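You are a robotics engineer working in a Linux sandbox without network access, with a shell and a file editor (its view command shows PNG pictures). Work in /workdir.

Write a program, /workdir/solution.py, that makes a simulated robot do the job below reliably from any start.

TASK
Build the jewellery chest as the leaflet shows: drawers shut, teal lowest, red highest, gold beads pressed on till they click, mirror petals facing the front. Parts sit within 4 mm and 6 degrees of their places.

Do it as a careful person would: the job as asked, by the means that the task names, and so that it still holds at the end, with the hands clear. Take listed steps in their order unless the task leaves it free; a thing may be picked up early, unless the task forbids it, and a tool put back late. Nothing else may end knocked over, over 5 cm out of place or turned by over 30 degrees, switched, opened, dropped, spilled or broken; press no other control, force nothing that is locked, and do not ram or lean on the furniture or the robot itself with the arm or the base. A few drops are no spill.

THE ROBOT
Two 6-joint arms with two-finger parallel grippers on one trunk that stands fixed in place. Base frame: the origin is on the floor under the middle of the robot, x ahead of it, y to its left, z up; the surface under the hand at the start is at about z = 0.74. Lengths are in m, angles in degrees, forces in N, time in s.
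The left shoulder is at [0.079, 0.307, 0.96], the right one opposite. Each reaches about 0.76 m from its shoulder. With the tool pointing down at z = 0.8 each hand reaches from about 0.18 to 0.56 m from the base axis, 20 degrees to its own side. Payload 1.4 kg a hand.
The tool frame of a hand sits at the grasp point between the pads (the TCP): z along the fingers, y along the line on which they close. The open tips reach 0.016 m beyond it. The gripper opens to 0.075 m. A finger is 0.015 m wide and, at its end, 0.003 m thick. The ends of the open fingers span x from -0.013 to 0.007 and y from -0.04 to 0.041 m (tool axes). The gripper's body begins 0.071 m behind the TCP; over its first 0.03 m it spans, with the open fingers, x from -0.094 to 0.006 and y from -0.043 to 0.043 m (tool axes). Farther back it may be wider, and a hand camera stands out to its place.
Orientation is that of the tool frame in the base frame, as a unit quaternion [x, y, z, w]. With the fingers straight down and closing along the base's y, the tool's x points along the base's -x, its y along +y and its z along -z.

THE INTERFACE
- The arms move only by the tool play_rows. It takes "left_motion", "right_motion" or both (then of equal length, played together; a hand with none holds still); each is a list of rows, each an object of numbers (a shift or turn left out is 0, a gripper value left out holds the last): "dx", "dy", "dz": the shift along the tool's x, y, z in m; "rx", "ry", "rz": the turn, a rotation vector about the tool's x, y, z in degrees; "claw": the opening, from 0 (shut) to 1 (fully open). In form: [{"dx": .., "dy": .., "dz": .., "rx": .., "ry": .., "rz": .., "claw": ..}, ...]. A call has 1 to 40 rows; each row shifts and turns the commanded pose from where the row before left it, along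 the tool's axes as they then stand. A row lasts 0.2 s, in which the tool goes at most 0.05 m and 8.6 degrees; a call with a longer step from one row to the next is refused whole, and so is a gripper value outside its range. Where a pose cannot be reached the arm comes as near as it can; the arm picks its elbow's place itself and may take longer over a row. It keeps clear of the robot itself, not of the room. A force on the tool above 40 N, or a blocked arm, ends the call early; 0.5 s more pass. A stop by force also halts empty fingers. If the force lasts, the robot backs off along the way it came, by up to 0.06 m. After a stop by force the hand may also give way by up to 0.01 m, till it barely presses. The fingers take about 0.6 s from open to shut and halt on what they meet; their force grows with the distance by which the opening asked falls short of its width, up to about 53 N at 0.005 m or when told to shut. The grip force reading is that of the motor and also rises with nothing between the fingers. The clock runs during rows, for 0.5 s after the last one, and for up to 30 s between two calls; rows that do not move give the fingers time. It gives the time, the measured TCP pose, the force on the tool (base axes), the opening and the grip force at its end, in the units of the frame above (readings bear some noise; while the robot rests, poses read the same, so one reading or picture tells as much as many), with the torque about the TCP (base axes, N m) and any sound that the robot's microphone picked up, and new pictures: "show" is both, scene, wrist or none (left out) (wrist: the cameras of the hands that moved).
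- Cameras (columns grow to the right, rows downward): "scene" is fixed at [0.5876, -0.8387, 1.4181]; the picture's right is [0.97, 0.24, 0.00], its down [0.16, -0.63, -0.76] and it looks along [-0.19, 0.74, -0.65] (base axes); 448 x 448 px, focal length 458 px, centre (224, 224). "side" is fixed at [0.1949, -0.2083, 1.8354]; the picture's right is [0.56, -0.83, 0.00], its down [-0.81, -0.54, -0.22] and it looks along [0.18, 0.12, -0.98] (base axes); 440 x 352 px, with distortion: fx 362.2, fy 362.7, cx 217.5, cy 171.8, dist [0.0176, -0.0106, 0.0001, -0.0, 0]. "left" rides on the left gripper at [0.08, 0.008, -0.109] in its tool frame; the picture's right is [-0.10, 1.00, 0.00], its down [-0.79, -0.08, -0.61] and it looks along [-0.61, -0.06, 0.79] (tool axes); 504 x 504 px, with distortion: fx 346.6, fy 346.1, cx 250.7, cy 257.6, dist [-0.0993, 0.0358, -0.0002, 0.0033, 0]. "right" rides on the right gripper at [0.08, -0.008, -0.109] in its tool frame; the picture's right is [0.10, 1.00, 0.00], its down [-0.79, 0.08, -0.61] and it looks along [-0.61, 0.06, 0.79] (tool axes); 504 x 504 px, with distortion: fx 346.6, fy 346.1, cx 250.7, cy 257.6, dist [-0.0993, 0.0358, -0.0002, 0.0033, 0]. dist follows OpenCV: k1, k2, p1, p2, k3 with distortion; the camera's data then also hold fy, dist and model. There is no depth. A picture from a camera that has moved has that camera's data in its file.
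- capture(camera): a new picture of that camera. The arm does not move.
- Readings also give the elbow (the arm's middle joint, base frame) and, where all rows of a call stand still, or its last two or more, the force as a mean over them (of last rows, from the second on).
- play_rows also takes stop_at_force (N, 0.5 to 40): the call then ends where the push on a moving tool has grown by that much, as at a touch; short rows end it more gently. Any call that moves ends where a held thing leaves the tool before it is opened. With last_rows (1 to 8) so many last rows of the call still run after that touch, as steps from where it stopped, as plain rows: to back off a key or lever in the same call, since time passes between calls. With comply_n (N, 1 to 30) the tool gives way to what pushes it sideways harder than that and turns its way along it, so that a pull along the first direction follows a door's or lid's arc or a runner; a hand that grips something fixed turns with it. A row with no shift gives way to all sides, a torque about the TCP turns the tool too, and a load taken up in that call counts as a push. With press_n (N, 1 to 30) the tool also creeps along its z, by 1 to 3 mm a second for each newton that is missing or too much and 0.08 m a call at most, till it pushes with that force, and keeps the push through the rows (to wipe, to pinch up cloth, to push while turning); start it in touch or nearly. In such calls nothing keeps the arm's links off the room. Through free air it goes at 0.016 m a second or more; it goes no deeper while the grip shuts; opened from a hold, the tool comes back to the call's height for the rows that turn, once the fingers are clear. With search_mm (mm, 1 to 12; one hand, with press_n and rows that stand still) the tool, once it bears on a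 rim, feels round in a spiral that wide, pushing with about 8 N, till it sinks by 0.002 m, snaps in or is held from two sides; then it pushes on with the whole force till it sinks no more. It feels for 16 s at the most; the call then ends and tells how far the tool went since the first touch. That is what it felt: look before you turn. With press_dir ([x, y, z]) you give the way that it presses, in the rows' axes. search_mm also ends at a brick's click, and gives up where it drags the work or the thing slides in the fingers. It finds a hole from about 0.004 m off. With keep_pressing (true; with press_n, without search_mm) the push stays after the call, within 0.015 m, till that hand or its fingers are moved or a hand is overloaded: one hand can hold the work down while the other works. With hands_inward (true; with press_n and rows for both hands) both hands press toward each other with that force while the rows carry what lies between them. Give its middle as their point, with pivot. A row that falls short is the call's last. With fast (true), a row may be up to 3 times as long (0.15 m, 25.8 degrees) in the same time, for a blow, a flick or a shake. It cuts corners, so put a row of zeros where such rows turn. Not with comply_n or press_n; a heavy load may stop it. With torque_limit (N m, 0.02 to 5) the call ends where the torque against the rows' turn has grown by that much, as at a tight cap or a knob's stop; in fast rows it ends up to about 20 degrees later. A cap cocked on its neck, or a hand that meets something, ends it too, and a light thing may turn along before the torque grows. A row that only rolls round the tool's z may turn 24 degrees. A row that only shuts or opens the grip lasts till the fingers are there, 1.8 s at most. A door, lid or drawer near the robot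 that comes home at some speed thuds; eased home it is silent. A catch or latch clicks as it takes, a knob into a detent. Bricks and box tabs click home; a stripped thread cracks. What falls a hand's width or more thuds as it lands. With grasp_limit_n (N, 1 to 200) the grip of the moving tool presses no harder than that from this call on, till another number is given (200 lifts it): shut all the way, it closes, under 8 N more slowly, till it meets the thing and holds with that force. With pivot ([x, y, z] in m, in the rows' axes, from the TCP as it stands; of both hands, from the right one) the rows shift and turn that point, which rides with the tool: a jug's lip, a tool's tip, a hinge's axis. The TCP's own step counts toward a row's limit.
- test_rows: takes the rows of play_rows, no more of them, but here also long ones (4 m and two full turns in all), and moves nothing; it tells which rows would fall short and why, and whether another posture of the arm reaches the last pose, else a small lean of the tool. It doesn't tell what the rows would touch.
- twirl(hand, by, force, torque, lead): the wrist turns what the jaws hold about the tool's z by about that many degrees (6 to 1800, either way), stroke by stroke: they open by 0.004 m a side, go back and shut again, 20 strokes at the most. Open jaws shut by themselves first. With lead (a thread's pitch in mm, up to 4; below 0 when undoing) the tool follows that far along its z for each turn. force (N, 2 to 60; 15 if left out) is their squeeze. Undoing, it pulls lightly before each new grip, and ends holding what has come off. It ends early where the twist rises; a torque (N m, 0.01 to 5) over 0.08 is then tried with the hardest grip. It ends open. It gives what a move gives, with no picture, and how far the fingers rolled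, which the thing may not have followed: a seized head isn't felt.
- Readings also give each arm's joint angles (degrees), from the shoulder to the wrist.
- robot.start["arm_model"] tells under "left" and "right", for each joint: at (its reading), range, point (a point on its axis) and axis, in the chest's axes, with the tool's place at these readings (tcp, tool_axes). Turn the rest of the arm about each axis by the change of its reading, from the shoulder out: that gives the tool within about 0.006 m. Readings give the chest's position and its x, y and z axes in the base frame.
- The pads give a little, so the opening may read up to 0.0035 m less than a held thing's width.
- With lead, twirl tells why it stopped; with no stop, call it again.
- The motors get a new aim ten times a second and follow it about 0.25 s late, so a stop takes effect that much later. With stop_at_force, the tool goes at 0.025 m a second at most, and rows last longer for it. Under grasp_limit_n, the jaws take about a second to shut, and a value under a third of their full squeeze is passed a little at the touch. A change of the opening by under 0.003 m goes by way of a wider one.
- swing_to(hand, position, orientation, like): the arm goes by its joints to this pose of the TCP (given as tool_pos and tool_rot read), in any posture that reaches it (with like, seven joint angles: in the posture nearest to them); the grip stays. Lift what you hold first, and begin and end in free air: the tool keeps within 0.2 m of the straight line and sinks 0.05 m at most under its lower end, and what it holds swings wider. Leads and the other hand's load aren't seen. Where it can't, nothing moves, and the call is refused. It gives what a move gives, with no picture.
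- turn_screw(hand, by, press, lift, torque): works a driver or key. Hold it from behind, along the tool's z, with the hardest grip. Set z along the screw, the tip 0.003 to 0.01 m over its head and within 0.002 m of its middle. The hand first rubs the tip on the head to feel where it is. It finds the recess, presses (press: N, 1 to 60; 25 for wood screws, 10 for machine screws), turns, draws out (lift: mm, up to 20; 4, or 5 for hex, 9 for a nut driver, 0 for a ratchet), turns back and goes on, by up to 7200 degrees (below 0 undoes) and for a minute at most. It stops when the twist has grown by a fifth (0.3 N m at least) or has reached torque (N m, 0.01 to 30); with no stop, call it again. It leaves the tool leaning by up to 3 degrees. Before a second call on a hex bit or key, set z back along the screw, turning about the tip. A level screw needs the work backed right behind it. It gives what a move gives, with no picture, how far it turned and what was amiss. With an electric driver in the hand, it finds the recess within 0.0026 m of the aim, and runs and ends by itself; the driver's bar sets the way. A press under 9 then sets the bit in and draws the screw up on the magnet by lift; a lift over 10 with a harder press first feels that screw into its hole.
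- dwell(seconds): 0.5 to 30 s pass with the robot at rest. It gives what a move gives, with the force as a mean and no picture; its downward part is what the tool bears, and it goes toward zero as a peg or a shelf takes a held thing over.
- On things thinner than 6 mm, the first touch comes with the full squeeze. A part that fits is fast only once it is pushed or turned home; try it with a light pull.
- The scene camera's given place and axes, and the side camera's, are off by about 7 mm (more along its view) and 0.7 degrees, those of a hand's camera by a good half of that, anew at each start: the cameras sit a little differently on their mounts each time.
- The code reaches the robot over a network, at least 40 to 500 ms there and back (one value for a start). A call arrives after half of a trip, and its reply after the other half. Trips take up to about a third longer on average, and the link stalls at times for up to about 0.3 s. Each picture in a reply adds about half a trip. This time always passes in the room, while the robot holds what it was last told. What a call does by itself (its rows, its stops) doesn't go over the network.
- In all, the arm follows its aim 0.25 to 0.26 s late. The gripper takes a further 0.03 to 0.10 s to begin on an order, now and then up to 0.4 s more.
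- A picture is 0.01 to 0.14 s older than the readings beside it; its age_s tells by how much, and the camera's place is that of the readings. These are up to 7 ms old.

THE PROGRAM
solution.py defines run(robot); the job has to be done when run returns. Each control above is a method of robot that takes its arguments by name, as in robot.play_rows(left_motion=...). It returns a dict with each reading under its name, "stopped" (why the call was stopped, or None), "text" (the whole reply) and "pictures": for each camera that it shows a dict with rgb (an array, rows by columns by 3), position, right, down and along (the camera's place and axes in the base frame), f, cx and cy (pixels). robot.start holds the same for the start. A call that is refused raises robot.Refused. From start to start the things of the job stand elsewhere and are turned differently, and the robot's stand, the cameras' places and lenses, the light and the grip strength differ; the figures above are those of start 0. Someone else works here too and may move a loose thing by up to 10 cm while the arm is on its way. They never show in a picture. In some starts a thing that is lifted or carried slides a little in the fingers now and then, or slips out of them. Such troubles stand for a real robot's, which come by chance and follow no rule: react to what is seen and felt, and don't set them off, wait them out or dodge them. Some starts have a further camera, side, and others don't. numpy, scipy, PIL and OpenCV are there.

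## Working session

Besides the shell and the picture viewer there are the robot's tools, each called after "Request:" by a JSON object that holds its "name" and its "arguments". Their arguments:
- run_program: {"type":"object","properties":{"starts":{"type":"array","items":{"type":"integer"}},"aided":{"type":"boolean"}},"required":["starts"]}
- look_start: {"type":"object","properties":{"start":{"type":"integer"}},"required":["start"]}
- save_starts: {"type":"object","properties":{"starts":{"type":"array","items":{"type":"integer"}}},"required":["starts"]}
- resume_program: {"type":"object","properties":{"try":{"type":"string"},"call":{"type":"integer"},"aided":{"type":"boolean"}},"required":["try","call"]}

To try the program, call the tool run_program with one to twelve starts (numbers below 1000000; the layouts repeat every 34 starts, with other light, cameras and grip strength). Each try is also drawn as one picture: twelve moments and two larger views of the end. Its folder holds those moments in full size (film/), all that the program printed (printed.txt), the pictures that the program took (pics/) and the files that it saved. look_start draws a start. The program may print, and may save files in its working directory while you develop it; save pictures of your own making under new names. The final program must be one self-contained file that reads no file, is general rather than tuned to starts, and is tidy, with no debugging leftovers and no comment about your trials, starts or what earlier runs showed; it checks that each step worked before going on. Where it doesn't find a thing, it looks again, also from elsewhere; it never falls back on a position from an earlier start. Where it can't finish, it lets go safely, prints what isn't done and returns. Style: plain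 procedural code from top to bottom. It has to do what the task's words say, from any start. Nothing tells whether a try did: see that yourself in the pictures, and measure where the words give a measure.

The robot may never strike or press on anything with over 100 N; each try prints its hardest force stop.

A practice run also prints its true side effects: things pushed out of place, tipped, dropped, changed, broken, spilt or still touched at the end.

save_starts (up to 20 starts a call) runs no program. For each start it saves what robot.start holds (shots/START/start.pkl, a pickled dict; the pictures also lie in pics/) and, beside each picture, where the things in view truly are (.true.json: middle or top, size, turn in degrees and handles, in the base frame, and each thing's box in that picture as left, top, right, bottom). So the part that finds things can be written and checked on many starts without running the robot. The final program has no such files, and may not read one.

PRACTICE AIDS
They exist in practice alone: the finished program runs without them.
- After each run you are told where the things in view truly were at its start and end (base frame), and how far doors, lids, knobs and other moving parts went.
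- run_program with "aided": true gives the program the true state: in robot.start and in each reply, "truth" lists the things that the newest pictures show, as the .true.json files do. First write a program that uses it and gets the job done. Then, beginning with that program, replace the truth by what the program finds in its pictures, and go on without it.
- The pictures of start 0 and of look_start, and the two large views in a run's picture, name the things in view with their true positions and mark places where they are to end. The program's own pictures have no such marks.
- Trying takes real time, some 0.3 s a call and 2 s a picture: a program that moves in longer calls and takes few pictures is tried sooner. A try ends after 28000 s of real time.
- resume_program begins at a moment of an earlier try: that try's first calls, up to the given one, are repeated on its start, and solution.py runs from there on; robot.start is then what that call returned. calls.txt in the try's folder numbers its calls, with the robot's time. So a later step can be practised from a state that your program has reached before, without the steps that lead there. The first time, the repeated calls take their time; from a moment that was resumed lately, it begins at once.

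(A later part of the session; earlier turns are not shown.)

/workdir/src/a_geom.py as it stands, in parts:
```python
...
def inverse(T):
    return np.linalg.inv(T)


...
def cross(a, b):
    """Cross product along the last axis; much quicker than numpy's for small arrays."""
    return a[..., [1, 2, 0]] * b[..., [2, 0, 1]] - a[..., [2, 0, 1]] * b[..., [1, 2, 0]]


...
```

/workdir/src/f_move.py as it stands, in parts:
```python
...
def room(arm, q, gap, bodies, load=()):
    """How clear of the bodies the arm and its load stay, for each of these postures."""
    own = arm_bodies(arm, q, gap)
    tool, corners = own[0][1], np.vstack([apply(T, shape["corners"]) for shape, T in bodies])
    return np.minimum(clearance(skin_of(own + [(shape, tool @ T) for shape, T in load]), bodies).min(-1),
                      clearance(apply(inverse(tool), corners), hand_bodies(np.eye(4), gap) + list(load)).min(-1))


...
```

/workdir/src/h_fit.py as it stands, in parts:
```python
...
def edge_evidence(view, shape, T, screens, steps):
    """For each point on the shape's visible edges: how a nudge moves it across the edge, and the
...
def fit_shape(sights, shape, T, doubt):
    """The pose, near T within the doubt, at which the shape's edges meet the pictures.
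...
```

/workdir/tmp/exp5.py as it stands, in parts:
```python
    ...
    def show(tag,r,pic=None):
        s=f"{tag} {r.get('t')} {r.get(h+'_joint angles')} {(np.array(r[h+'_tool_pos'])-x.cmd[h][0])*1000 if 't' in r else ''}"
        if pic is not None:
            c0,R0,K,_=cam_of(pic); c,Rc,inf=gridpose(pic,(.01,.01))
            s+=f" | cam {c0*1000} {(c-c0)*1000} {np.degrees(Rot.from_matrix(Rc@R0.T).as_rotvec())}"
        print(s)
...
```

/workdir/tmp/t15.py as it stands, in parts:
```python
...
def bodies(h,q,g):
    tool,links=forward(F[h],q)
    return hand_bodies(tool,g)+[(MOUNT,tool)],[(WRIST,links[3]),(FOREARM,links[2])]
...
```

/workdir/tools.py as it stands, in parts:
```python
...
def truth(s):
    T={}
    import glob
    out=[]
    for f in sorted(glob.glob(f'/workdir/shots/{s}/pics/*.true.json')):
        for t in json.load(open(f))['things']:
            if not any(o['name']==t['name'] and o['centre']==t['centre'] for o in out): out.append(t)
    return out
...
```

```bash
cd /workdir; cat src/g_look.py src/h_fit.py src/i_find.py src/j_survey.py
```

```text
# ---------------------------------------------------------------- looking

LOCAL_DOUBT = np.diag([0.8, 0.8, 0.5, 0.1, 0.1, 0.15]) ** 2


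def add_tones(world, view, ground):
    """How like each of the kit's colours each pixel is, judged against the colour of the board."""
    if ground is not None:
        world[view["camera"] + " ground"] = ground
    tone = view["log"] - world.get(view["camera"] + " ground", np.median(view["log"], (0, 1))).astype(np.float32)
    light, warm, green = tone.mean(2), tone[..., 0] - tone[..., 2], tone[..., 1] - tone[..., ::2].mean(2)
    plain = ramp(np.abs(green - 0.03), 0.17, 0.11)
    card, grey = plain * ramp(warm, 0.28, 0.42), plain * ramp(light + 2.5 * warm, 0.12, 0.32) * ramp(warm, 0.42, 0.28)
    view["like"] = {"card": card, "marble": grey, "panel": card + grey, "petal": card + grey,
                    "white": ramp(light, 0.15, 0.4) * ramp(warm, 0.5, 0.35),
                    "gold": ramp(warm, 0.65, 0.82) * ramp(green, 0.08, 0.17),
                    "teal": ramp(green - warm, 0.18, 0.32) * ramp(green, 0.05, 0.11),
                    "purple": ramp(green, -0.09, -0.18) * ramp(warm, 0.35, 0.2),
                    "red": ramp(green, -0.1, -0.2) * ramp(warm, 0.25, 0.4)}


def ramp(values, low, high):
    return np.clip((values - low) / (high - low), 0, 1)


def silhouette(view, bodies):
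    """A picture that is 1 where the bodies show."""
    image = np.zeros(view["rgb"].shape[:2], np.float32)
    for shape, T in bodies:
        for piece in shape["pieces"]:
            corners = apply(T, piece)
            if ((corners - view["pose"][:3, 3]) @ view["pose"][:3, 2]).min() > 5:
                outline = cv2.convexHull(np.rint(8 * pixels_of(view, corners).clip(-3000, 3000)).astype(np.int32))
                cv2.fillConvexPoly(image, outline, 1, shift=3)
    return image


def whole_squares(view, spread):
    """The shift of the camera by whole squares that puts the plinth and its jig where they show."""
    white, wood = view["like"]["white"], view["like"]["card"]
    plinth, jig = (SHAPES[name]["faces"][SHAPES[name]["faces"][:, 1, 2] > 0.9, 0] for name in ("plinth", "jig"))
    around = np.array([[x, y, 0] for x in range(-95, 100, 6) for y in range(-100, 101, 6) if abs(x + 3) > 78 or abs(y) > 80], float)
    reach = np.arange(-np.ceil(3 * spread / GRID), np.ceil(3 * spread / GRID) + 1) * GRID
    shifts = np.array([[x, y, 0] for x in reach for y in reach])
    free = 1 - silhouette(view, view["hand"])
    scores = np.zeros(len(shifts))
    for points, image in ((plinth, white), (jig[np.abs(jig[:, 1]) < 80], wood), (around, 1 - np.maximum(white, wood))):
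        pixels = pixels_of(view, points - shifts[:, None])
        seen = in_picture(view, pixels) * sample(free, pixels)
        scores += (seen * (2 * sample(image, pixels) - 1)).mean(1)
    second, best = np.argsort(scores)[-2:]
    return shifts[best] if scores[best] > 0.8 and scores[best] > scores[second] + 0.3 else None


def place_view(world, view, T):
    """Takes T for the camera's pose, and with that for the pose of its hand."""
    arm = world["arms"][view["camera"]]
    arm["local"] = T @ inverse(true_camera(arm, arm["q"])[0])
    view.update(pose=T, hand=hand_bodies(tool_at(arm), arm["gap"])[:3])


def screens_in(world, view, but=()):
    return view["hand"] + arm_bodies(world["arms"][OTHER[view["camera"]]]) + part_bodies(world, but)


def look(world, hand):
    """A picture from this hand, placed by the board's grid; what that shows corrects the arm's model."""
    arm = world["arms"][hand]
    view = new_view(world["robot"].capture(camera=hand)["pictures"][hand])
    camera, A = true_camera(arm, arm["q"])
    view.update(camera=hand, placed=False, doubt=A @ arm["doubt"] @ A.T + LOCAL_DOUBT)
    place_view(world, view, arm["local"] @ camera)
    spread = np.sqrt(np.diag(view["doubt"]))
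    pixels, normals = pale_lines(view)
    rays, eye = rays_of(view, pixels) @ view["pose"][:3, :3].T, view["pose"][:3, 3]
    spots = eye + rays * eye[2] / np.maximum(-rays[:, 2:], 0.01)
    keep = (np.abs(spots[:, :2] - (-48, 0)) < (155, 405) + 2 * spread[:2]).all(1)
    keep[keep] = ~hidden(spots[keep], eye, screens_in(world, view) if spread[:2].max() < 10 else view["hand"], 1.0)
    pixels, normals = pixels[keep], normals[keep]
    found = grid_fit(view, pixels, normals, view["pose"], (max(2, spread[2]), max(0.4, spread[3:].max())))
    add_tones(world, view, np.median(sample(view["log"], pixels + 3.5 * normals), 0) if found else None)
    if found and spread[:2].max() > 4:
        place_view(world, view, found[0])
        shift = whole_squares(view, spread[:2].max())
        found = None if shift is None else (shifted(found[0], shift), found[1])
        place_view(world, view, camera)
    if found:
        seen, weight = found[0], found[1] / 4 + 1e-6 * np.eye(6)
        view["miss"] = miss = difference(seen, camera)
        if miss @ np.linalg.solve(np.linalg.inv(weight) + view["doubt"], miss) < 120:
            arm["sightings"].append((arm["q"], seen, np.linalg.inv(np.linalg.inv(weight) + LOCAL_DOUBT)))
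            learn_errors(arm)
            view.update(placed=True, doubt=np.linalg.inv(weight + np.linalg.inv(view["doubt"])))
            place_view(world, view, nudged(camera, view["doubt"] @ weight @ miss))
    return view


def viewpoint(world, hand, targets, heading=None, steep=55, distance=190, but=(), wanted=22):
    """Joint angles from which this hand's camera sees the points, as nearly from the wished side as may be."""
    arm, targets = world["arms"][hand], np.atleast_2d(np.asarray(targets, float))
    middle, base = targets.mean(0), true_base(arm)[:3, 3]
    if heading is None:
        heading = np.degrees(np.arctan2(middle[1] - base[1], middle[0] - base[0]))
    azimuth, elevation, far, aside, above = (each.ravel() for each in np.meshgrid(
        heading + np.arange(-90, 91, 15), np.arange(5, 90, 10), distance * np.array([1, 1.2, 1.45, 1.8, 2.2]), (-20, 0, 20), (16, 25)))
    towards = (turn(azimuth[:, None] * Z) @ turn(elevation[:, None] * Y))[..., 0]
    tools = pose(R=turn((azimuth + aside)[:, None] * Z) @ turn((elevation - above - 52)[:, None] * Y) @ tool_pose((0, 0, 0))[:3, :3])
    eyes = middle - far[:, None] * towards
    q = joints_to(arm, shifted(tools, eyes - (tools @ arm["camera"])[:, :3, 3]))
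    cost = (abs(azimuth - heading) / 30 + abs(elevation - steep) / 20 + 5 * np.log(far / distance) + abs(aside) / 30 + above / 30
            + np.maximum(12 - joint_margin(arm, q), 0) / 8)
    usable = np.nonzero(joint_margin(arm, q) > 2)[0]
    best, screens = None, part_bodies(world, but) + arm_bodies(world["arms"][OTHER[hand]])
    for i in usable[np.argsort(cost[usable])][:400]:
        if best is not None and cost[i] > best[0]:
            break
        total = cost[i] + 8 * hidden(targets, eyes[i], screens, -0.5).mean()
        if (best is None or total < best[0]) and free_room(world, hand, q[[i]], 75)[0] > wanted:
            best = total, q[i]
    return None if best is None else best[1]


def look_at(world, hand, targets, **wishes):
    goal = viewpoint(world, hand, targets, **wishes)
    return look(world, hand) if goal is not None and travel(world, hand, goal, claw=75) else None


# ---------------------------------------------------------------- fitting shapes to pictures

def edge_evidence(view, shape, T, screens, steps):
    """For each point on the shape's visible edges: how a nudge moves it across the edge, and the
    picture's contrast at the given steps (pixels) across."""
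    eye, edges = view["pose"][:3, 3], shape["edges"] @ T[:3, :3].T
    points = edges[:, 0] + T[:3, 3]
    facing = (edges[:, 2:] * unit(eye - points)[:, None]).sum(2) > 0.02
    use = (facing[:, 0] != facing[:, 1]) | (facing.all(1) & ((edges[:, 2] * edges[:, 3]).sum(1) < 0.5))
    use &= in_picture(view, pixels_of(view, points), 5) & ((points - eye) @ view["pose"][:3, 2] > 25)
    use[use] = ~(hidden(points[use], eye, [(shape, T)], -0.2) | hidden(points[use], eye, screens, 1.2))
    points, edges = points[use], edges[use]
    pixels = pixels_of(view, points)
    slopes = np.stack([pixels_of(view, points + 0.1 * axis) - pixels for axis in (X, Y, Z)], 2) / 0.1
    along = (slopes @ edges[:, 1, :, None])[..., 0]
    long_enough = length(along) > 0.25 * np.abs(slopes).max((1, 2))
    along = unit(along + 1e-9)
    across = along[:, ::-1] * [-1, 1]
    by_shift = (across[:, None] @ slopes)[:, 0]
    A = np.c_[by_shift, np.radians(cross(points - T[:3, 3], by_shift))]
    spots = (pixels[:, None, None] + np.r_[steps - 0.7, steps + 0.7][:, None, None] * across[:, None, None]
             + np.array([-2.0, 0, 2])[:, None] * along[:, None, None])
    tones = sample(view["log"], spots).mean(2)
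    change = tones[:, len(steps):] - tones[:, :len(steps)]
    light = change.mean(2)
    contrast = np.sqrt(light ** 2 + 3 * ((change - light[..., None]) ** 2).sum(2))
    return A[long_enough], contrast[long_enough], pixels[long_enough]


def crests(contrast):
    """Contrast scaled to 0 .. 1 where it peaks across the edge, 0 elsewhere."""
    return (contrast >= ndimage.maximum_filter1d(contrast, 5, axis=1)) * contrast ** 2 / (contrast ** 2 + 0.05 ** 2)


def rough_step(A, contrast, steps, doubt):
    """The nudge within the doubt that lays most edge points on contrast, by narrowing random search."""
    chance, peaks, rows = np.random.default_rng(0), crests(contrast), np.arange(len(A))
    values, vectors = np.linalg.eigh(doubt)
    root, pitch = vectors * np.sqrt(np.maximum(values, 0)), steps[1] - steps[0]
    A, best = A @ root, np.zeros((1, 6))
    spread = np.sqrt((A ** 2).sum(1)).mean()
    for share in (1.2, 0.6, 0.3, 0.15, 0.08, 0.04):
        width = max(0.8, 0.35 * share * spread) / pitch
        kernel = np.maximum(1 - (np.arange(-int(1.5 * width), int(1.5 * width) + 1) / (1.5 * width + 0.1)) ** 2, 0)
        table = ndimage.grey_dilation(peaks, structure=(kernel - 1)[None], mode="nearest")
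        tried = np.vstack([best, best[chance.integers(len(best), size=500)] + share * chance.normal(size=(500, 6))])
        index = np.clip(np.rint((tried @ A.T - steps[0]) / pitch).astype(int), 0, len(steps) - 1)
        best = tried[np.argsort(0.008 * (tried ** 2).sum(1) - table[rows, index].mean(1))[:8]]
    return root @ best[0]


def fit_shape(sights, shape, T, doubt):
    """The pose, near T within the doubt, at which the shape's edges meet the pictures.

    sights are (view, screening bodies, frame) triples, T being given in that frame.  Gives the pose,
    its doubt, the share of the visible edge points that show, and their number."""
    def evidence(T, steps):
        found = [edge_evidence(view, shape, frame @ T, screens, steps) for view, screens, frame in sights]
        return (np.vstack([A @ np.kron(np.eye(2), frame[:3, :3]) for (A, _, _), (_, _, frame) in zip(found, sights)]),
                np.vstack([contrast for _, contrast, _ in found]))

    guess, near = T, np.arange(-4, 4.1, 0.5)
    A = evidence(T, near)[0]
    if len(A) < 12:
        return T, doubt, 0.0, len(A)
    spread = np.sqrt((A @ doubt * A).sum(1))
    steps = np.arange(-1, 1.001, 1 / np.ceil(np.clip(4 + 3 * spread.max(), 6, 70) / 0.7)) * np.clip(4 + 3 * spread.max(), 6, 70)
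    T = nudged(T, rough_step(*evidence(T, steps), steps, doubt))
    for width in (3, 2, 1.5, 1.2):
        A, contrast = evidence(T, near)
        if len(A) < 12:
            return guess, doubt, 0.0, len(A)
        peaks, rows = crests(contrast), np.arange(len(A))
        index = (peaks * np.sqrt(contrast) * np.exp(-0.5 * (near / width) ** 2))[:, 1:-1].argmax(1) + 1
        before, peak, after = (contrast[rows, index + k] for k in (-1, 0, 1))
        miss = near[index] + 0.5 * np.clip(0.5 * (after - before) / np.maximum(2 * peak - before - after, 1e-6), -1, 1)
        step, offset = np.zeros(6), difference(T, guess)
        for _ in range(3):
            trust = peaks[rows, index] / (1 + ((miss - A @ step) / (0.5 * width)) ** 2) ** 2 * min(1, 40 / len(A)) / 0.5 ** 2
            H = A.T @ (A * trust[:, None])
            after_fit = np.linalg.solve(np.eye(6) + doubt @ H, doubt)
            step = after_fit @ (A.T @ (trust * miss) + H @ offset) - offset
        T = nudged(T, step)
    return T, after_fit, float(np.mean((np.abs(miss - A @ step) < 1.2) & (peaks[rows, index] > 0.3))), len(A)


# ---------------------------------------------------------------- finding parts

def spread_doubt(part, shift, height, tilt, spin):
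    """A doubt about a part's pose; a bead's turn does not show, so it is left alone."""
    turns = np.array([tilt, tilt, spin]) * (part["kind"] != "bead")
    return np.diag(np.r_[shift, shift, height, turns] ** 2)


def resting_poses(shape):
    """The poses in which a shape lies steadily on the board."""
    hull, centre, poses = ConvexHull(shape["corners"]), shape["faces"][:, 0].mean(0), []
    for plane in np.unique(hull.equations.round(3) + 0.0, axis=0):
        down, height = unit(plane[:3]), -(plane[:3] @ centre + plane[3])
        R = Rotation.align_vectors([-Z], [down])[0].as_matrix()
        corners = (shape["corners"] - centre) @ R.T
        footing = corners[corners[:, 2] < 1 - height, :2]
        if -ConvexHull(footing, qhull_options="QJ").equations[:, 2].max() > 0.3 * height:
            if all(T[2, :3] @ R[2] < 0.995 for T in poses):
                poses.append(pose(Z * height - R @ centre, R))
    return sorted(poses, key=lambda T: -T[2, 2])


def colour_match(view, shape, poses, free):
    """For each pose: how well the faces' colours show in the picture's free parts, and how much of them is in view."""
    eyes = apply(inverse(poses), view["pose"][None, :3, 3])
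    scores, weights, shares = [], [], []
    for colour in np.unique(shape["face colours"]):
        faces = shape["faces"][shape["face colours"] == colour]
        faces = faces[np.random.default_rng(0).permutation(len(faces))[:90]]
        facing = np.maximum((unit(eyes - faces[:, 0]) * faces[:, 1]).sum(2), 0) + 1e-6
        pixels = pixels_of(view, apply(poses, faces[:, 0]))
        seen = facing * in_picture(view, pixels) * sample(free, pixels)
        scores.append(((seen * sample(view["like"][colour], pixels)).sum(1) + 0.2 * (facing - seen).sum(1)) / facing.sum(1))
        shares.append(seen.sum(1) / facing.sum(1))
    return np.prod(scores, 0) ** (1 / len(scores)), np.mean(shares, 0)


def search(world, view, name, middle):
    """Poses on the board, around the middle, at which the part's colours show; the best first."""
    shape, chance = world["parts"][name]["shape"], np.random.default_rng(0)
    free, size = 1 - silhouette(view, screens_in(world, view, [name])), length(shape["high"] - shape["low"])
    step, yaws = min(size / 6, 14), np.arange(0, 360, 20 if size > 40 else 360)
    x, y, yaw = (each.ravel() for each in np.meshgrid(*[middle[k] + np.arange(-150, 151, step) for k in (0, 1)], yaws))
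    places = np.c_[x, y, 0 * x, 0 * x, 0 * x, yaw]
    places = places[(x > -250) & (x < 115) & in_picture(view, pixels_of(view, places[:, :3]))]
    found = []
    for rest in resting_poses(shape)[:None if world["parts"][name].get("fallen") else 1] if len(places) else []:
        tried = places
        for spread in (1, 0.5, 0.25, 0):
            scores = colour_match(view, shape, nudged(np.eye(4), tried) @ rest, free)[0]
            best = tried[np.argsort(-scores)[:1 + int(20 * spread)]]
            noise = spread * chance.normal(size=(500, 6)) * (step / 2, step / 2, 0, 0, 0, 10)
            tried = np.vstack([best, best[chance.integers(len(best), size=500)] + noise])
        found.append((scores.max(), nudged(np.eye(4), best[0]) @ rest))
    return [T for score, T in sorted(found, key=lambda each: -each[0]) if score > 0.4]


def refit(world, view, name, doubt, T=None):
    """Fits a free part to the view.  Gives the pose if its edges and colours show there, else None."""
    part, screens = world["parts"][name], screens_in(world, view, [name])
    T, _, support, count = fit_shape([(view, screens, np.eye(4))], part["shape"], part["pose"] if T is None else T, doubt)
    colour, share = colour_match(view, part["shape"], T[None], 1 - silhouette(view, screens))
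    return T if count >= 12 and support > 0.45 and colour[0] - 0.2 * (1 - share[0]) > 0.4 * share[0] else None


def find(world, name):
    """Looks for a part where it was last, then ever farther around, from changing sides."""
    part = world["parts"][name]
    last = apply(part["pose"], (part["shape"]["low"] + part["shape"]["high"]) / 2)
    spots = sorted((np.array([x, y, 10.0]) for x in (-140, 20) for y in range(-420, 421, 140)), key=lambda spot: length(spot - last))
    for count, spot in enumerate([last, last] + spots):
        nearer = min(HANDS, key=lambda hand: length(true_base(world["arms"][hand])[:3, 3] - spot))
        for hand in (nearer, OTHER[nearer])[::-1 if count == 1 else 1]:
            view = park(world, OTHER[hand]) and look_at(world, hand, spot, steep=60, distance=260 if count else 220, but=[name])
            if view:
                break
        else:
            continue
        T = refit(world, view, name, spread_doubt(part, 2.5, 1, 1.5, 2)) if part["known"] else None
        for guess in search(world, view, name, spot) if T is None else []:
            T = refit(world, view, name, spread_doubt(part, 4, 1.5, 2.5, 5), guess)
            if T is not None:
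                break
        if T is not None:
            part.update(pose=T, known=True)
            return True
    part["known"] = False
    return False


# ---------------------------------------------------------------- getting one's bearings

def measure_seat(arm, picture):
    """Where the camera sits on the hand, from the open fingertips in its picture."""
    tips = new_shape([piece for side in (-1, 1) for piece in finger_pieces(side, arm["gap"])[:2]], step=1.5)
    tips["edges"] = tips["edges"][tips["edges"][:, 0, 2] > -20]
    view = dict(new_view(picture), pose=arm["camera"])
    T, _, support, _ = fit_shape([(view, [], np.eye(4))], tips, np.eye(4), np.diag([4.0, 4, 4, 0, 0, 0]) ** 2)
    if support > 0.45:
        arm["usual"][SEAT][:3] = arm["error"][SEAT][:3] = -T[:3, 3]
        arm["spread"][SEAT][:3] = 0.3


def survey(world):
    """Finds the board with each hand's camera, and takes a first measure of each arm's errors."""
    for hand in HANDS:
        measure_seat(world["arms"][hand], world["robot"].start["pictures"][hand])
        resync(world, hand)
    for hand in ("right", "left"):
        arm, other, side = world["arms"][hand], world["arms"][OTHER[hand]], 1 if hand == "left" else -1
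        park(world, OTHER[hand])
        for x, y in ((0, 0), (0, 120 * side), (-60, -100 * side), (60, 0), (-60, 220 * side)):
            if not arm["sightings"]:
                look_at(world, hand, (x, y, 22), steep=55, distance=330)
        if not arm["sightings"]:
            return False
        if not other["sightings"]:
            for k in (12, 13, 17):
                other["usual"][k] = other["error"][k] = arm["error"][k]
            other["spread"][12:14] = 20
            other["doubt"] = np.diag(other["spread"] ** 2)
        look_at(world, hand, (0, 0, 22), heading=-70 * side, steep=55, distance=230)
        look_at(world, hand, (0, 0, 22), heading=0, steep=40, distance=220)
    return True
```

```bash
cd /workdir; cat src/k_plan.py; cat tmp/t18.py tmp/t19.py tmp/fake.py tmp/devlog.py build.py dev.py
```

```text
# ---------------------------------------------------------------- choosing grasps

BACK_OFF = pose(-Z * 45)
# The hand as a few balls, (x, z, radius) in the tool frame, for a first guess at whether two hands fit.
HAND_BALLS = np.array([(0, 9, 8), (-6, -5, 14), (-15, -25, 23), (-28, -48, 34), (-66, -68, 40), (-20, -72, 40),
                       (-44, -125, 42), (-44, -185, 48), (45, -118, 16), (90, -115, 24)], float)


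def pinches_of(kind):
    """Places to pinch a part: point, closing axis, width, the spot (x, z) of the pads that meets the point, cost."""
    if kind in ("side", "back"):
        spots = [(0, 95, 0), (-24, 95, 0.5), (24, 95, 0.5), (-24, 52, 0.5), (24, 52, 0.5), (-24, 14, 1), (24, 14, 1), (0, 12, 1)]
        tabs = [((0, 0, 112), X, 29, (x, 8), 9) for x in (4.5, 5.5, 6.5)] + [((0, 0, -7), X, 29, (0.5, 14.5), 9)]
        return [((x, 0, z), Y, 5, (0.5, 0), cost) for x, z, cost in spots] + tabs
    if kind == "top":
        rim = [(-35, -30), (-35, 0), (-35, 30), (-20, -43), (-20, 43)]
        return ([((18, y, 17), X, 18, (0.5, depth), abs(y) / 40) for y in (-30, 0, 30) for depth in (11, 13)]
                + [((x, y, 5.5), Z, 11, (0.5, 2), 1 + abs(y) / 40) for x, y in rim])
    if kind == "bead":
        return [((0, 0, 0), Y, 18, (0.5, depth), (depth - 10) / 2) for depth in (10, 12)]
    if kind in ("tall", "short"):
        height = SHAPES[kind]["high"][2]
        return ([((0, 0, z * height), Y, 5.5, (0.5, 4), cost) for z, cost in ((0.2, 1), (0.45, 0), (0.7, 0.5))]
                + [((0, 0, z * height), X, width * height, (0.5, 8), cost) for z, width, cost in ((0.29, 0.617, 9), (0.52, 0.585, 10))])
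    return [((-9.5, 0, 16.5), Y, 6, (1, 12), 0)] + [((18, side * 38.5, 24), Y, 3, (0.5, 10), 4) for side in (-1, 1)]


def grasps_for(world, kind):
    """Tool poses on a part, with their widths and costs: its pinches at every angle that it leaves free."""
    if kind + " grasps" not in world:
        grasps, step = [], 5 if kind in ("bead", "teal", "purple", "red") else 15
        for point, axis, width, (x, z), cost in pinches_of(kind):
            for y in (axis, -axis):
                for along in turn(np.arange(0, 360, step)[:, None] * axis) @ np.roll(axis, 1):
                    G = pose(point, np.c_[cross(y, along), y, along]) @ pose((-x, 0, -z))
                    hands = hand_bodies(G, width + 5) + hand_bodies(G, width + 26)[1:3] + hand_bodies(G @ pose(-Z * 12), width + 26)[1:3]
                    if (step > 5 or along[2] < -0.45) and distance_to(SHAPES[kind], skin_of(hands)).min() > 0.8:
                        grasps.append((G, width, cost))
        world[kind + " grasps"] = [np.array(column, float) for column in zip(*grasps)]
    return world[kind + " grasps"]


def spins_of(kind):
    """The turns that leave a part as it is."""
    return pose(R=turn(np.arange(0, 360, {"bead": 20, "back": 180}.get(kind, 360))[:, None] * Z))


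def posture_cost(arm, q):
    margin = joint_margin(arm, q).min(0)
    return np.where(margin > 1.5, np.maximum(14 - margin, 0) / 4, np.inf)


def meeting(world, name, giver, held, taken, widths):
    """Joint angles for giver and taker at which the part can change from the one grasp to the other."""
    one, two, chance = world["arms"][giver], world["arms"][OTHER[giver]], np.random.default_rng(0)
    middle, count = (true_base(one)[:3, 3] + true_base(two)[:3, 3]) / 2, 1500
    yaw = chance.uniform(-30, 110, count) * (1 if giver == "right" else -1)
    R = (turn(yaw[:, None] * Z) @ turn(chance.uniform(0, 110, (count, 1)) * -Y) @ tool_pose((0, 0, 0))[:3, :3]
         @ turn(chance.uniform(-115, 115, (count, 1)) * Z))
    giving = pose(middle + chance.uniform((230, -90, -70), (390, 90, 60), (count, 3)), R)
    taking = giving @ inverse(held) @ taken
    q, p = (joints_to(arm, np.stack([T, T @ BACK_OFF])) for arm, T in ((one, giving), (two, taking)))
    cost = posture_cost(one, q) + posture_cost(two, p) + length(q[0] - one["q"]) / 100 + np.abs(p[0, :, 5]) / 100
    bodies, load = obstacles(world, [name]), [(world["parts"][name]["shape"], inverse(held))]
    for i in [i for i in np.argsort(cost)[:25] if cost[i] < 6]:
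        if min(room(two, p[:, i], widths[1] + 26, arm_bodies(one, q[0, i], widths[0])).min(),
               room(one, q[:, i], widths[0] + 22, arm_bodies(two, p[0, i], widths[1])).min()) < 7:
            return None
        if min(leeway(two, p[:, i], one, q[0, i]).min(), room(one, q[:, i], widths[0] + 22, bodies, load).min() - 15,
               room(two, p[:, i], widths[1] + 26, bodies).min() - 15) > 10:
            return q[0, i], p[1, i]
    return None


def cheapest_chain(starts, swaps, ends):
    """The (hand, grasp) steps, with up to two changes of hand, that cost least in all."""
    best = np.inf, None
    for hand in HANDS:
        value, came = starts[hand], []
        for _ in range(3):
            total = value + ends[hand]
            if total.min() < best[0]:
                chain = [(hand, total.argmin())]
                for origin in came[::-1]:
                    chain.insert(0, (OTHER[chain[0][0]], origin[chain[0][1]]))
                best = total.min(), chain
            through = value[:, None] + swaps[hand]
            value, came, hand = through.min(0), came + [through.argmin(0)], OTHER[hand]
    return best[1]


def plan(world, name, goal, way, entry):
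    """How the part gets from where it is to the goal: a list of steps, each with a hand and its grasp.

    The first step has the part's pose to pick it at, later ones a meeting, the last one the goal as turned."""
    part, arms = world["parts"][name], world["arms"]
    (grasps, widths, costs), spins, bodies = grasps_for(world, part["kind"]), spins_of(part["kind"]), obstacles(world, [name])
    if part["holder"]:
        grasps = np.concatenate([grasps, inverse(part["pose"])[None]])
        widths, costs = np.r_[widths, arms[part["holder"]]["gap"]], np.r_[costs, 0]
    poses = {"pick": pose_of(world, name) @ spins, "put": goal @ spins}
    lever = length(cross(grasps[:, :3, 3] - part["shape"]["faces"][:, 0].mean(0), way @ goal[:3, :3]))
    joints, cost = {}, {}
    for end, clear in (("pick", 30 * Z), ("put", -(entry + 25) * way)):
        T = poses[end][:, None] @ grasps
        low = apply(T, np.vstack([PALM["corners"], MOUNT["corners"]]))[..., 2].min(-1) < 2
        for hand in HANDS:
            joints[end, hand] = joints_to(arms[hand], np.stack([T, T @ BACK_OFF, shifted(T, clear)]))
            cost[end, hand] = np.where(low, np.inf, posture_cost(arms[hand], joints[end, hand])) + costs / 2
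            cost[end, hand] += (1 + T[..., 2, 2]) / 2 + (lever / 20 if end == "put" else 0)
            if end == "pick" and part["holder"]:
                cost[end, hand] = np.where((np.arange(len(grasps)) == len(grasps) - 1) & (hand == part["holder"]), 0, np.inf)[None]
    balls = apply(grasps, HAND_BALLS[:, :2] @ [X, Z]).astype(np.float32)
    apart = np.min([length(balls[:, None, k] - balls[None, :, m]) - HAND_BALLS[k, 2] - HAND_BALLS[m, 2]
                    for k in range(len(HAND_BALLS)) for m in range(len(HAND_BALLS))], 0)
    swaps = {hand: np.where(apart > 6, 4 + np.maximum(30 - apart, 0) / 10 + costs / 2, np.inf) for hand in HANDS}
    checked = {}
    for _ in range(600):
        chain = cheapest_chain({hand: cost["pick", hand].min(0) for hand in HANDS}, swaps, {hand: cost["put", hand].min(0) for hand in HANDS})
        if chain is None:
            break
        steps = [{"hand": hand, "grasp": grasps[i], "width": widths[i]} for hand, i in chain]
        for end, k in (("put", -1), ("pick", 0))[:1 if part["holder"] else 2]:
            hand, i = chain[k]
            spin = cost[end, hand][:, i].argmin()
            if (end, hand, spin, i) not in checked:
                q = joints[end, hand][:, spin, i]
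                spare = min(room(arms[hand], q[:2], widths[i] + 22, bodies).min(), room(arms[hand], q[::2], widths[i], bodies).min())
                cost[end, hand][spin, i] += max(8 - spare, 0) / 4 if spare > 0.3 else np.inf
                checked[end, hand, spin, i] = True
                break
            steps[k][end] = poses[end][spin]
        else:
            for step, (hand, i), (_, j) in zip(steps[1:], chain, chain[1:]):
                if (hand, i, j) not in checked:
                    checked[hand, i, j] = meeting(world, name, hand, grasps[i], grasps[j], widths[[i, j]])
                step["meeting"] = checked[hand, i, j]
                if step["meeting"] is None:
                    swaps[hand][i, j] = np.inf
                    break
            else:
                return steps
    return None
exec(open('/workdir/tmp/fake.py').read())
def jobs():
    J=[('first side panel',part_pose((1.5,44,22)),-Z,14.5),('second side panel',part_pose((1.5,-44,22),180),-Z,14.5),('back panel',part_pose((37,0,22),-90),-Z,14.5),('top',part_pose((0,0,130.5)),-Z,7)]
    J+=[(c+' drawer',part_pose((-36.5-38.5,0,22+36*k)),X,28) for k,c in enumerate(('teal','purple','red'))]
    J+=[(c+' bead',pose((-41.5-7.5,0,38.5+36*k),turn(-90*Y)),X,9) for k,c in enumerate(('first','second','third'))]
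    J+=[(n,part_pose((18,y,152.5),-90),-Z,10.5) for n,y in (('first short petal',-36.5),('second short petal',36.5),('tall petal',0))]
    return J
def desc(T):
    z=T[:3,2]; return '(z %.1f %.1f %.1f)'%tuple(z)
cache={}
if __name__=='__main__':
  for org in [eval(a) for a in sys.argv[1:]]:
    w=fake_world(org+(748,)); w.update(cache); print(org)
    for p in w['parts'].values(): p['known']=True
    w['parts']['top']['pose']=part_pose((-94,403,0),62)
    for n,S,way,entry in jobs():
        t=time.time(); st=plan(w,n,S,way,entry); t=time.time()-t
        print('  %-20s %.1fs'%(n,t),len(grasps_for(w,w['parts'][n]['kind'])[0]),st and [(s['hand'],s['grasp'][:3,3].round().tolist()) for s in st],st and (desc(st[0]['pick']@st[0]['grasp']),desc(st[-1]['put']@st[-1]['grasp']),round(float(joint_margin(w['arms'][st[-1]['hand']],joints_to(w['arms'][st[-1]['hand']],st[-1]['put']@st[-1]['grasp']))))))
        w['parts'][n]['pose']=shifted(S,38.5*X) if 'drawer' in n else S
    cache={k:v for k,v in w.items() if 'grasps' in k}
from t18 import *
w=fake_world((503,-150,748))
for p in w['parts'].values(): p['known']=True
J=jobs()
for n,S,way,entry in J[:4]: w['parts'][n]['pose']=S
n,S,way,entry=J[4]
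G,W,C=grasps_for(w,'teal'); a=w['arms']['right']
for g,wd in zip(G,W):
    if g[0,0]<0 and g[2,2]<0 and g[1,3]<0:
        out=[]
        for T in (w['parts'][n]['pose']@g,S@g):
            q=joints_to(a,T); out+=[joint_margin(a,q),room(a,q[None],25,obstacles(w,[n]))[0]]
        print(g[:3,3],g[:3,2],np.array(out))
for n,S,way,entry in J[4:7]: w['parts'][n]['pose']=shifted(S,36*X)
n,S,way,entry=J[7]
st=plan(w,n,S,way,entry); T=st[-1]['put']@st[-1]['grasp']; print(T); a=w['arms'][st[-1]['hand']]; q=joints_to(a,T); print(q); print(st[0]['pick']@st[0]['grasp'])
exec(open('/workdir/dev.py').read())
import time
def fake_world(org=(503,-150,748)):
    class R: start=load(0)
    w=new_world(R)
    for a in w['arms'].values(): a['board']=pose(org)
    return w
import pickle, traceback, time
np.set_printoptions(suppress=True,precision=2,linewidth=200)
VIEWS=[]
_look=look
def look(world,hand,*a,**k):
    v=_look(world,hand,*a,**k); arm=world['arms'][hand]
    VIEWS.append({**{k:v[k] for k in('rgb','pose','lens','dist','camera','placed','gap')},'ground':world.get(hand+' ground'),'tool':{h:tool_at(world['arms'][h]) for h in HANDS},
      'gaps':{h:world['arms'][h]['gap'] for h in HANDS},'seat':camera_seat(arm),'given':v['given'],'parts':{n:(pose_of(world,n),p['holder']) for n,p in world['parts'].items()}})
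    print(f' look#{len(VIEWS)-1}',hand,v['placed'],v.get('miss'),'tool',tool_at(arm)[:3,3])
    return v
def said(world):
    r=world['reply']; return [l for l in r['text'].split('\n') if l and not l.startswith(('left_','right_','t:','chest','left joints','right joints','truth'))]
def show_truth(world,*keys):
    for t in world['reply'].get('truth',[]):
        if any(k in t['name'] for k in keys): print('   truth',t['name'],t['centre'],t['size'],t['yaw'],t['tilt'],t['foot_top_z'])
_run=run
def run(robot):
    try: _run(robot)
    except Exception: traceback.print_exc(); print(traceback.format_exc())
    pickle.dump(VIEWS,open('views.pkl','wb'))
import sys,glob
src=''.join(open(f).read() for f in sorted(glob.glob('/workdir/src/*.py')))
for f in sys.argv[1:]: src+='\n\n'+open(f).read()
compile(src,'solution.py','exec')
open('/workdir/solution.py','w').write(src)
print(len(src.split('\n')),'lines')
import sys,glob; sys.path.insert(0,'/workdir')
from tools import *
for _f in sorted(glob.glob('/workdir/src/*.py')): exec(compile(open(_f).read(),_f,'exec'),globals())
np.set_printoptions(suppress=True,precision=2,linewidth=200)
def rect(view,origin,u,v,nu,nv,res=.25,tick=10):
    "image with rows along -v, columns along u; nu=(min,max)"
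    U,V=np.meshgrid(np.arange(nu[0],nu[1],res),np.arange(nv[1],nv[0],-res))
    P=np.array(origin,float)+U[...,None]*np.array(u)+V[...,None]*np.array(v)
    q=pixels_of(view,P).astype(np.float32)
    im=cv2.remap(view['rgb'],q[...,0],q[...,1],cv2.INTER_CUBIC)
    im=(255*(im/255.)**.75).astype(np.uint8)
    for a in range(int(np.ceil(nu[0]/tick))*tick,int(nu[1]),tick):
        c=int(round((a-nu[0])/res)); cv2.putText(im,str(a),(c-8,12),0,.35,(255,0,0))
        for b in range(int(np.ceil(nv[0]/tick))*tick,int(nv[1]),tick):
            r=int(round((nv[1]-b)/res)); cv2.drawMarker(im,(c,r),(255,0,0),cv2.MARKER_CROSS,4)
    for b in range(int(np.ceil(nv[0]/tick))*tick,int(nv[1]),tick): cv2.putText(im,str(b),(0,int(round((nv[1]-b)/res))+4),0,.35,(255,0,0))
    return im
def views(run):
    V=pickle.load(open(glob.glob(f'/workdir/runs/{run}*/views.pkl')[0],'rb'))
    for v in V: v['log']=np.log(cv2.GaussianBlur(v['rgb'].astype(np.float32),(0,0),.7)+12)
    return V
def overlay(view,bodies,screens=(),k=2,crop=None,colour=(255,0,0),gamma=.7):
    im=up((255*(view['rgb']/255.)**gamma).astype(np.uint8),k)
    for i,(sh,T) in enumerate(bodies):
        px=edge_evidence(view,sh,T,list(screens)+list(bodies[:i])+list(bodies[i+1:]),np.zeros(1))[2]
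        for p in (px+.5)*k-.5: cv2.circle(im,(int(p[0]*8),int(p[1]*8)),6,colour,-1,cv2.LINE_AA,3)
    return im if crop is None else im[crop[1]*k:crop[3]*k,crop[0]*k:crop[2]*k]
```

View /workdir/start0/pics/000_scene.png

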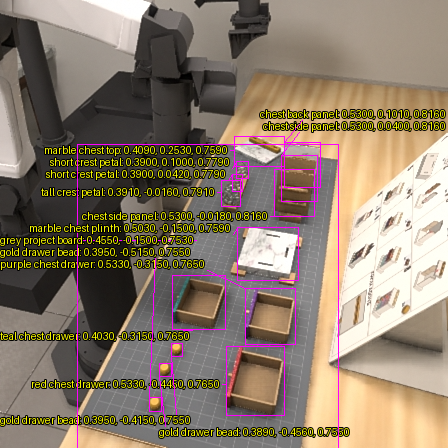

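```bash
cd /workdir; cat tools.py | head -40; python - <<'E'
exec(open('/workdir/dev.py').read())
import collections
S=collections.defaultdict(set)
for s in range(34):
    for t in truth(s):
        S[t['name']].add((round(t['yaw']/5)*5,round(t['tilt'])))
for k,v in S.items(): print(k,sorted(v)[:12])
E
cat runs/012*/calls.txt | head -8; ls runs/012*
```

```text
import pickle, json, numpy as np, cv2
from PIL import Image
def load(s):
    return pickle.load(open(f'/workdir/shots/{s}/start.pkl','rb'))
def truth(s):
    T={}
    import glob
    out=[]
    for f in sorted(glob.glob(f'/workdir/shots/{s}/pics/*.true.json')):
        for t in json.load(open(f))['things']:
            if not any(o['name']==t['name'] and o['centre']==t['centre'] for o in out): out.append(t)
    return out
def up(im,k,interp=cv2.INTER_CUBIC):
    return cv2.resize(im,None,fx=k,fy=k,interpolation=interp)
def save(im,name):
    Image.fromarray(im).save('/workdir/tmp/'+name)
def logpics(run,name='log.pkl'):
    st,log=pickle.load(open(f'/workdir/runs/{run}/{name}','rb'))
    return st,log
def grid(ims,cols,labels=None):
    ims=[np.ascontiguousarray(i) for i in ims]
    h=max(i.shape[0] for i in ims); w=max(i.shape[1] for i in ims)
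    out=np.zeros((h*((len(ims)+cols-1)//cols),w*cols,3),np.uint8)
    for k,i in enumerate(ims):
        i=i.copy()
        if labels is not None: cv2.putText(i,str(labels[k]),(5,20),0,0.6,(255,0,0),2)
        out[k//cols*h:k//cols*h+i.shape[0],k%cols*w:k%cols*w+i.shape[1]]=i
    return out
def origin(s):
    T={t['name']:np.array(t['centre'])*1000 for t in truth(s)}
    for n,o in (('grey project board',(-48,0)),('marble chest plinth',(0,0)),('chest back panel',(27,251)),('purple chest drawer',(30,-165)),('teal chest drawer',(-100,-165))):
        if n in T: return np.r_[T[n][:2]-o,748.]
chest side panel [(0, 0)]
chest back panel [(0, 0)]
marble chest top [(-165, 6), (-125, 0), (-120, 0), (-105, 0), (-90, 0), (-75, 0), (-65, 0), (-55, 0), (-35, 0), (-35, 6), (-30, 0), (-25, 0)]
teal chest drawer [(-90, 90)]
purple chest drawer [(-90, 90)]
red chest drawer [(-90, 90)]
tall crest petal [(0, 1)]
short crest petal [(0, 0)]
gold drawer bead [(-160, 0), (-155, 0), (-150, 0), (-135, 0), (-125, 0), (-95, 0), (-90, 0), (-70, 0), (-55, 0), (-35, 0), (-30, 0), (-20, 0)]
grey project board [(-90, 0)]
marble chest plinth [(-90, 0)]
chest leaflet [(-90, 0), (-85, 0)]
1 1.0 s swing_to
2 1.9 s swing_to
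3 5.7 s play_rows
4 8.6 s play_rows
5 8.7 s capture
6 11.7 s play_rows
7 11.7 s capture
8 15.8 s play_rows
calls.txt
film
film.png
pics
printed.txt
solution.py
views.pkl
```

```bash
cd /workdir; python - <<'E'
import re
p='src/h_fit.py'; s=open(p).read()
s=s.replace('''def edge_evidence(view, shape, T, screens, steps):
    """For each point on the shape's visible edges: how a nudge moves it across the edge, and the
    picture's contrast at the given steps (pixels) across."""''','''def edge_evidence(view, shape, T, pivot, screens, steps):
    """For each point on the shape's visible edges: how a nudge about the pivot moves it across the
    edge, and the picture's contrast at the given steps (pixels) across."""''')
s=s.replace("cross(points - T[:3, 3], by_shift)","cross(points - pivot, by_shift)")
i=s.index("def fit_shape("); j=s.index("    guess, near = T,")
s=s[:i]+'''def fit_bodies(view, bodies, screens, doubt):
    """Moves the (shape, pose) bodies as one, within the doubt about the first, till their edges meet the picture's.

    Gives the first one's pose and doubt, and the share of the visible edge points that show."""
    def evidence(T, steps):
        moved = [(shape, T @ inverse(guess) @ each) for shape, each in bodies]
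        found = [edge_evidence(view, *body, T[:3, 3], screens + moved[:i] + moved[i + 1:], steps) for i, body in enumerate(moved)]
        return [np.vstack(column) for column in zip(*found)][:2]

    guess = T = bodies[0][1]
    near = np.arange(-4, 4.1, 0.5)
'''+s[s.index("    A = evidence(T, near)[0]"):]
s=s.replace("return T, doubt, 0.0, len(A)","return guess, doubt, 0.0").replace("return guess, doubt, 0.0, len(A)","return guess, doubt, 0.0").replace("> 0.3))), len(A)","> 0.3)))")
s=s.replace('''    spread = np.sqrt((A @ doubt * A).sum(1))
    steps = np.arange(-1, 1.001, 1 / np.ceil(np.clip(4 + 3 * spread.max(), 6, 70) / 0.7)) * np.clip(4 + 3 * spread.max(), 6, 70)
''','''    reach = np.clip(4 + 3 * np.sqrt((A @ doubt * A).sum(1).max()), 6, 70)
    steps = np.arange(-reach, reach, 0.7)
''')
open(p,'w').write(s)
p='src/i_find.py'; s=open(p).read()
s=s.replace('''    T, _, support, count = fit_shape([(view, screens, np.eye(4))], part["shape"], part["pose"] if T is None else T, doubt)''','''    T, _, support = fit_bodies(view, [(part["shape"], part["pose"] if T is None else T)], screens, doubt)''').replace("count >= 12 and ","")
open(p,'w').write(s)
p='src/j_survey.py'; s=open(p).read()
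s=s.replace("T, _, support, _ = fit_shape([(view, [], np.eye(4))], tips, np.eye(4), np.diag([4.0, 4, 4, 0, 0, 0]) ** 2)","T, _, support = fit_bodies(view, [(tips, np.eye(4))], [], np.diag([4.0, 4, 4, 0, 0, 0]) ** 2)")
open(p,'w').write(s)
p='dev.py'; s=open(p).read()
s=s.replace("edge_evidence(view,sh,T,list","edge_evidence(view,sh,T,T[:3,3],list")
open(p,'w').write(s)
p='src/k_plan.py'; s=open(p).read()
s=s.replace("[((-9.5, 0, 16.5), Y, 6, (1, 12), 0)]","[((-10, 0, 16.5), Y, 6, (-4.5, 11.5), 0)]")
s=s.replace('''                spare = min(room(arms[hand], q[:2], widths[i] + 22, bodies).min(), room(arms[hand], q[::2], widths[i], bodies).min())
                cost[end, hand][spin, i] += max(8 - spare, 0) / 4 if spare > 0.3 else np.inf
''','''                opening, spare = opening_at(arms[hand], q[:2], widths[i], bodies)
                spare = min(spare, room(arms[hand], q[::2], widths[i], bodies).min())
                cost[end, hand][spin, i] += max(8 - spare, 0) / 4 + (widths[i] + 22 - opening) / 7 if spare > 0.3 else np.inf
''')
s=s.replace('''def meeting(''','''def opening_at(arm, q, width, bodies):
    """How wide the fingers are best opened around a part of this width in these postures, and the room left then."""
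    spare = [room(arm, q, width + extra, bodies).min() for extra in (22, 14, 8)]
    best = np.argmax(np.minimum(spare, (6, 4, 2)))
    return width + (22, 14, 8)[best], spare[best]


def meeting(''')
open(p,'w').write(s)
E
cd tmp; python t18.py "(503,-150)" "(553,100)" "(453,-100)"
```

```text
(503, -150)
  first side panel     1.9s 196 [('right', [0.0, 0.0, 95.0])] ('(z 0.5 0.0 -0.9)', '(z 0.5 0.0 -0.9)', 51)
  second side panel    0.7s 196 [('left', [-24.0, 0.0, 95.0]), ('right', [24.0, 0.0, 95.0])] ('(z 0.7 0.0 -0.7)', '(z 1.0 -0.0 -0.3)', 23)
  back panel           2.5s 302 [('right', [24.0, 0.0, 95.0])] ('(z 0.9 0.0 -0.5)', '(z -0.0 0.9 -0.5)', 28)
  top                  0.7s 148 [('left', [18.0, -0.0, 28.0]), ('right', [-36.0, 1.0, 6.0])] ('(z 0.0 -0.0 -1.0)', '(z 0.9 -0.5 0.0)', 5)
  teal drawer          1.1s 62 [('right', [22.0, 38.0, 33.0]), ('left', [-22.0, 0.0, 19.0])] ('(z -0.3 0.0 -0.9)', '(z 0.8 0.0 -0.6)', 37)
  purple drawer        0.5s 62 [('right', [-20.0, 0.0, 23.0])] ('(z 0.6 0.0 -0.8)', '(z 0.6 0.0 -0.8)', 47)
  red drawer           0.5s 62 [('right', [-20.0, 0.0, 23.0])] ('(z 0.6 0.0 -0.8)', '(z 0.6 0.0 -0.8)', 51)
  first bead           2.4s 100 [('right', [7.0, 0.0, 10.0])] ('(z -0.1 -0.6 -0.8)', '(z 0.8 0.2 -0.5)', 29)
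  second bead          5.6s 100 [('right', [4.0, 0.0, 11.0])] ('(z 0.2 0.2 -1.0)', '(z 1.0 -0.2 -0.2)', 13)
  third bead           6.0s 100 [('right', [4.0, 0.0, 11.0])] ('(z -0.0 -0.3 -1.0)', '(z 1.0 -0.1 -0.2)', 25)
  first short petal    0.7s 240 [('right', [0.0, -4.0, 31.0])] ('(z 0.0 0.5 -0.9)', '(z 0.5 0.0 -0.9)', 47)
  second short petal   0.4s 240 [('right', [0.0, -4.0, 31.0])] ('(z 0.0 0.5 -0.9)', '(z 0.5 0.0 -0.9)', 38)
  tall petal           1.0s 240 [('left', [-1.0, 0.0, 52.0]), ('right', [4.0, 0.0, 13.0]), ('left', [-4.0, 0.0, 50.0])] ('(z 0.3 0.0 -1.0)', '(z 0.0 -1.0 -0.3)', 24)
(553, 100)
  first side panel     0.2s 196 [('left', [0.0, 0.0, 95.0])] ('(z 0.5 0.0 -0.9)', '(z 0.5 0.0 -0.9)', 39)
  second side panel    0.4s 196 [('left', [-24.0, 0.0, 95.0]), ('right', [24.0, 0.0, 95.0])] ('(z 0.7 0.0 -0.7)', '(z 1.0 -0.0 -0.3)', 42)
  back panel           1.3s 302 [('left', [24.0, 0.0, 95.0]), ('right', [-24.0, 0.0, 52.0]), ('left', [0.0, 1.0, 122.0])] ('(z 0.5 0.0 -0.9)', '(z 0.7 0.0 -0.7)', 42)
  top                  0.3s 148 [('left', [18.0, -0.0, 28.0]), ('right', [-37.0, 0.0, 6.0])] ('(z 0.0 -0.0 -1.0)', '(z 1.0 0.0 0.0)', 28)
  teal drawer          0.3s 62 [('right', [-21.0, 0.0, 22.0])] ('(z 0.6 0.0 -0.8)', '(z 0.6 0.0 -0.8)', 30)
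  purple drawer        0.3s 62 [('right', [-20.0, 0.0, 23.0])] ('(z 0.6 0.0 -0.8)', '(z 0.6 0.0 -0.8)', 18)
  red drawer           0.2s 62 [('right', [-21.0, 0.0, 22.0])] ('(z 0.6 0.0 -0.8)', '(z 0.6 0.0 -0.8)', 22)
  first bead           1.6s 100 [('right', [-7.0, 0.0, 10.0])] ('(z 0.4 -0.4 -0.8)', '(z 0.8 0.2 -0.5)', 56)
  second bead          12.4s 100 None None
  third bead           12.6s 100 None None
  first short petal    0.5s 240 None None
  second short petal   0.4s 240 [('left', [0.0, -4.0, 31.0])] ('(z 0.0 0.5 -0.9)', '(z 0.5 0.0 -0.9)', 21)
  tall petal           0.5s 240 None None
(453, -100)
  first side panel     0.3s 196 [('left', [0.0, 0.0, 95.0])] ('(z 0.5 0.0 -0.9)', '(z 0.5 0.0 -0.9)', 25)
  second side panel    0.6s 196 [('right', [-24.0, 0.0, 95.0]), ('left', [24.0, 0.0, 95.0])] ('(z 0.7 0.0 -0.7)', '(z 1.0 -0.0 -0.3)', 28)
  back panel           1.4s 302 [('left', [0.0, 0.0, 95.0])] ('(z 0.7 0.0 -0.7)', '(z 0.0 -0.7 -0.7)', 15)
  top                  0.7s 148 [('left', [18.0, 3.0, 30.0]), ('right', [-19.0, 44.0, 6.0]), ('left', [-37.0, 0.0, 6.0])] ('(z 0.2 -0.1 -1.0)', '(z 1.0 -0.3 0.0)', 13)
  teal drawer          0.8s 62 [('right', [23.0, -38.0, 33.0]), ('left', [-22.0, 0.0, 19.0])] ('(z -0.4 0.0 -0.9)', '(z 0.8 0.0 -0.6)', 40)
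  purple drawer        0.2s 62 [('right', [-20.0, 0.0, 23.0])] ('(z 0.6 0.0 -0.8)', '(z 0.6 0.0 -0.8)', 45)
  red drawer           0.2s 62 [('right', [-20.0, 0.0, 23.0])] ('(z 0.6 0.0 -0.8)', '(z 0.6 0.0 -0.8)', 49)
  first bead           2.1s 100 [('right', [7.0, 0.0, 10.0])] ('(z 0.4 0.4 -0.8)', '(z 0.8 -0.2 -0.5)', 40)
  second bead          5.0s 100 [('right', [4.0, 0.0, 11.0])] ('(z 0.2 0.2 -1.0)', '(z 1.0 -0.2 -0.2)', 24)
  third bead           5.9s 100 [('right', [-3.0, 0.0, 12.0])] ('(z -0.0 -0.2 -1.0)', '(z 1.0 -0.1 -0.1)', 14)
  first short petal    0.3s 240 [('left', [-3.0, 0.0, 34.0])] ('(z 0.9 0.0 -0.5)', '(z 0.0 -0.9 -0.5)', 28)
  second short petal   0.3s 240 [('left', [-2.0, 0.0, 24.0])] ('(z 0.7 0.0 -0.7)', '(z 0.0 -0.7 -0.7)', 25)
  tall petal           0.3s 240 [('left', [-3.0, 0.0, 51.0])] ('(z 0.9 0.0 -0.5)', '(z 0.0 -0.9 -0.5)', 34)
```

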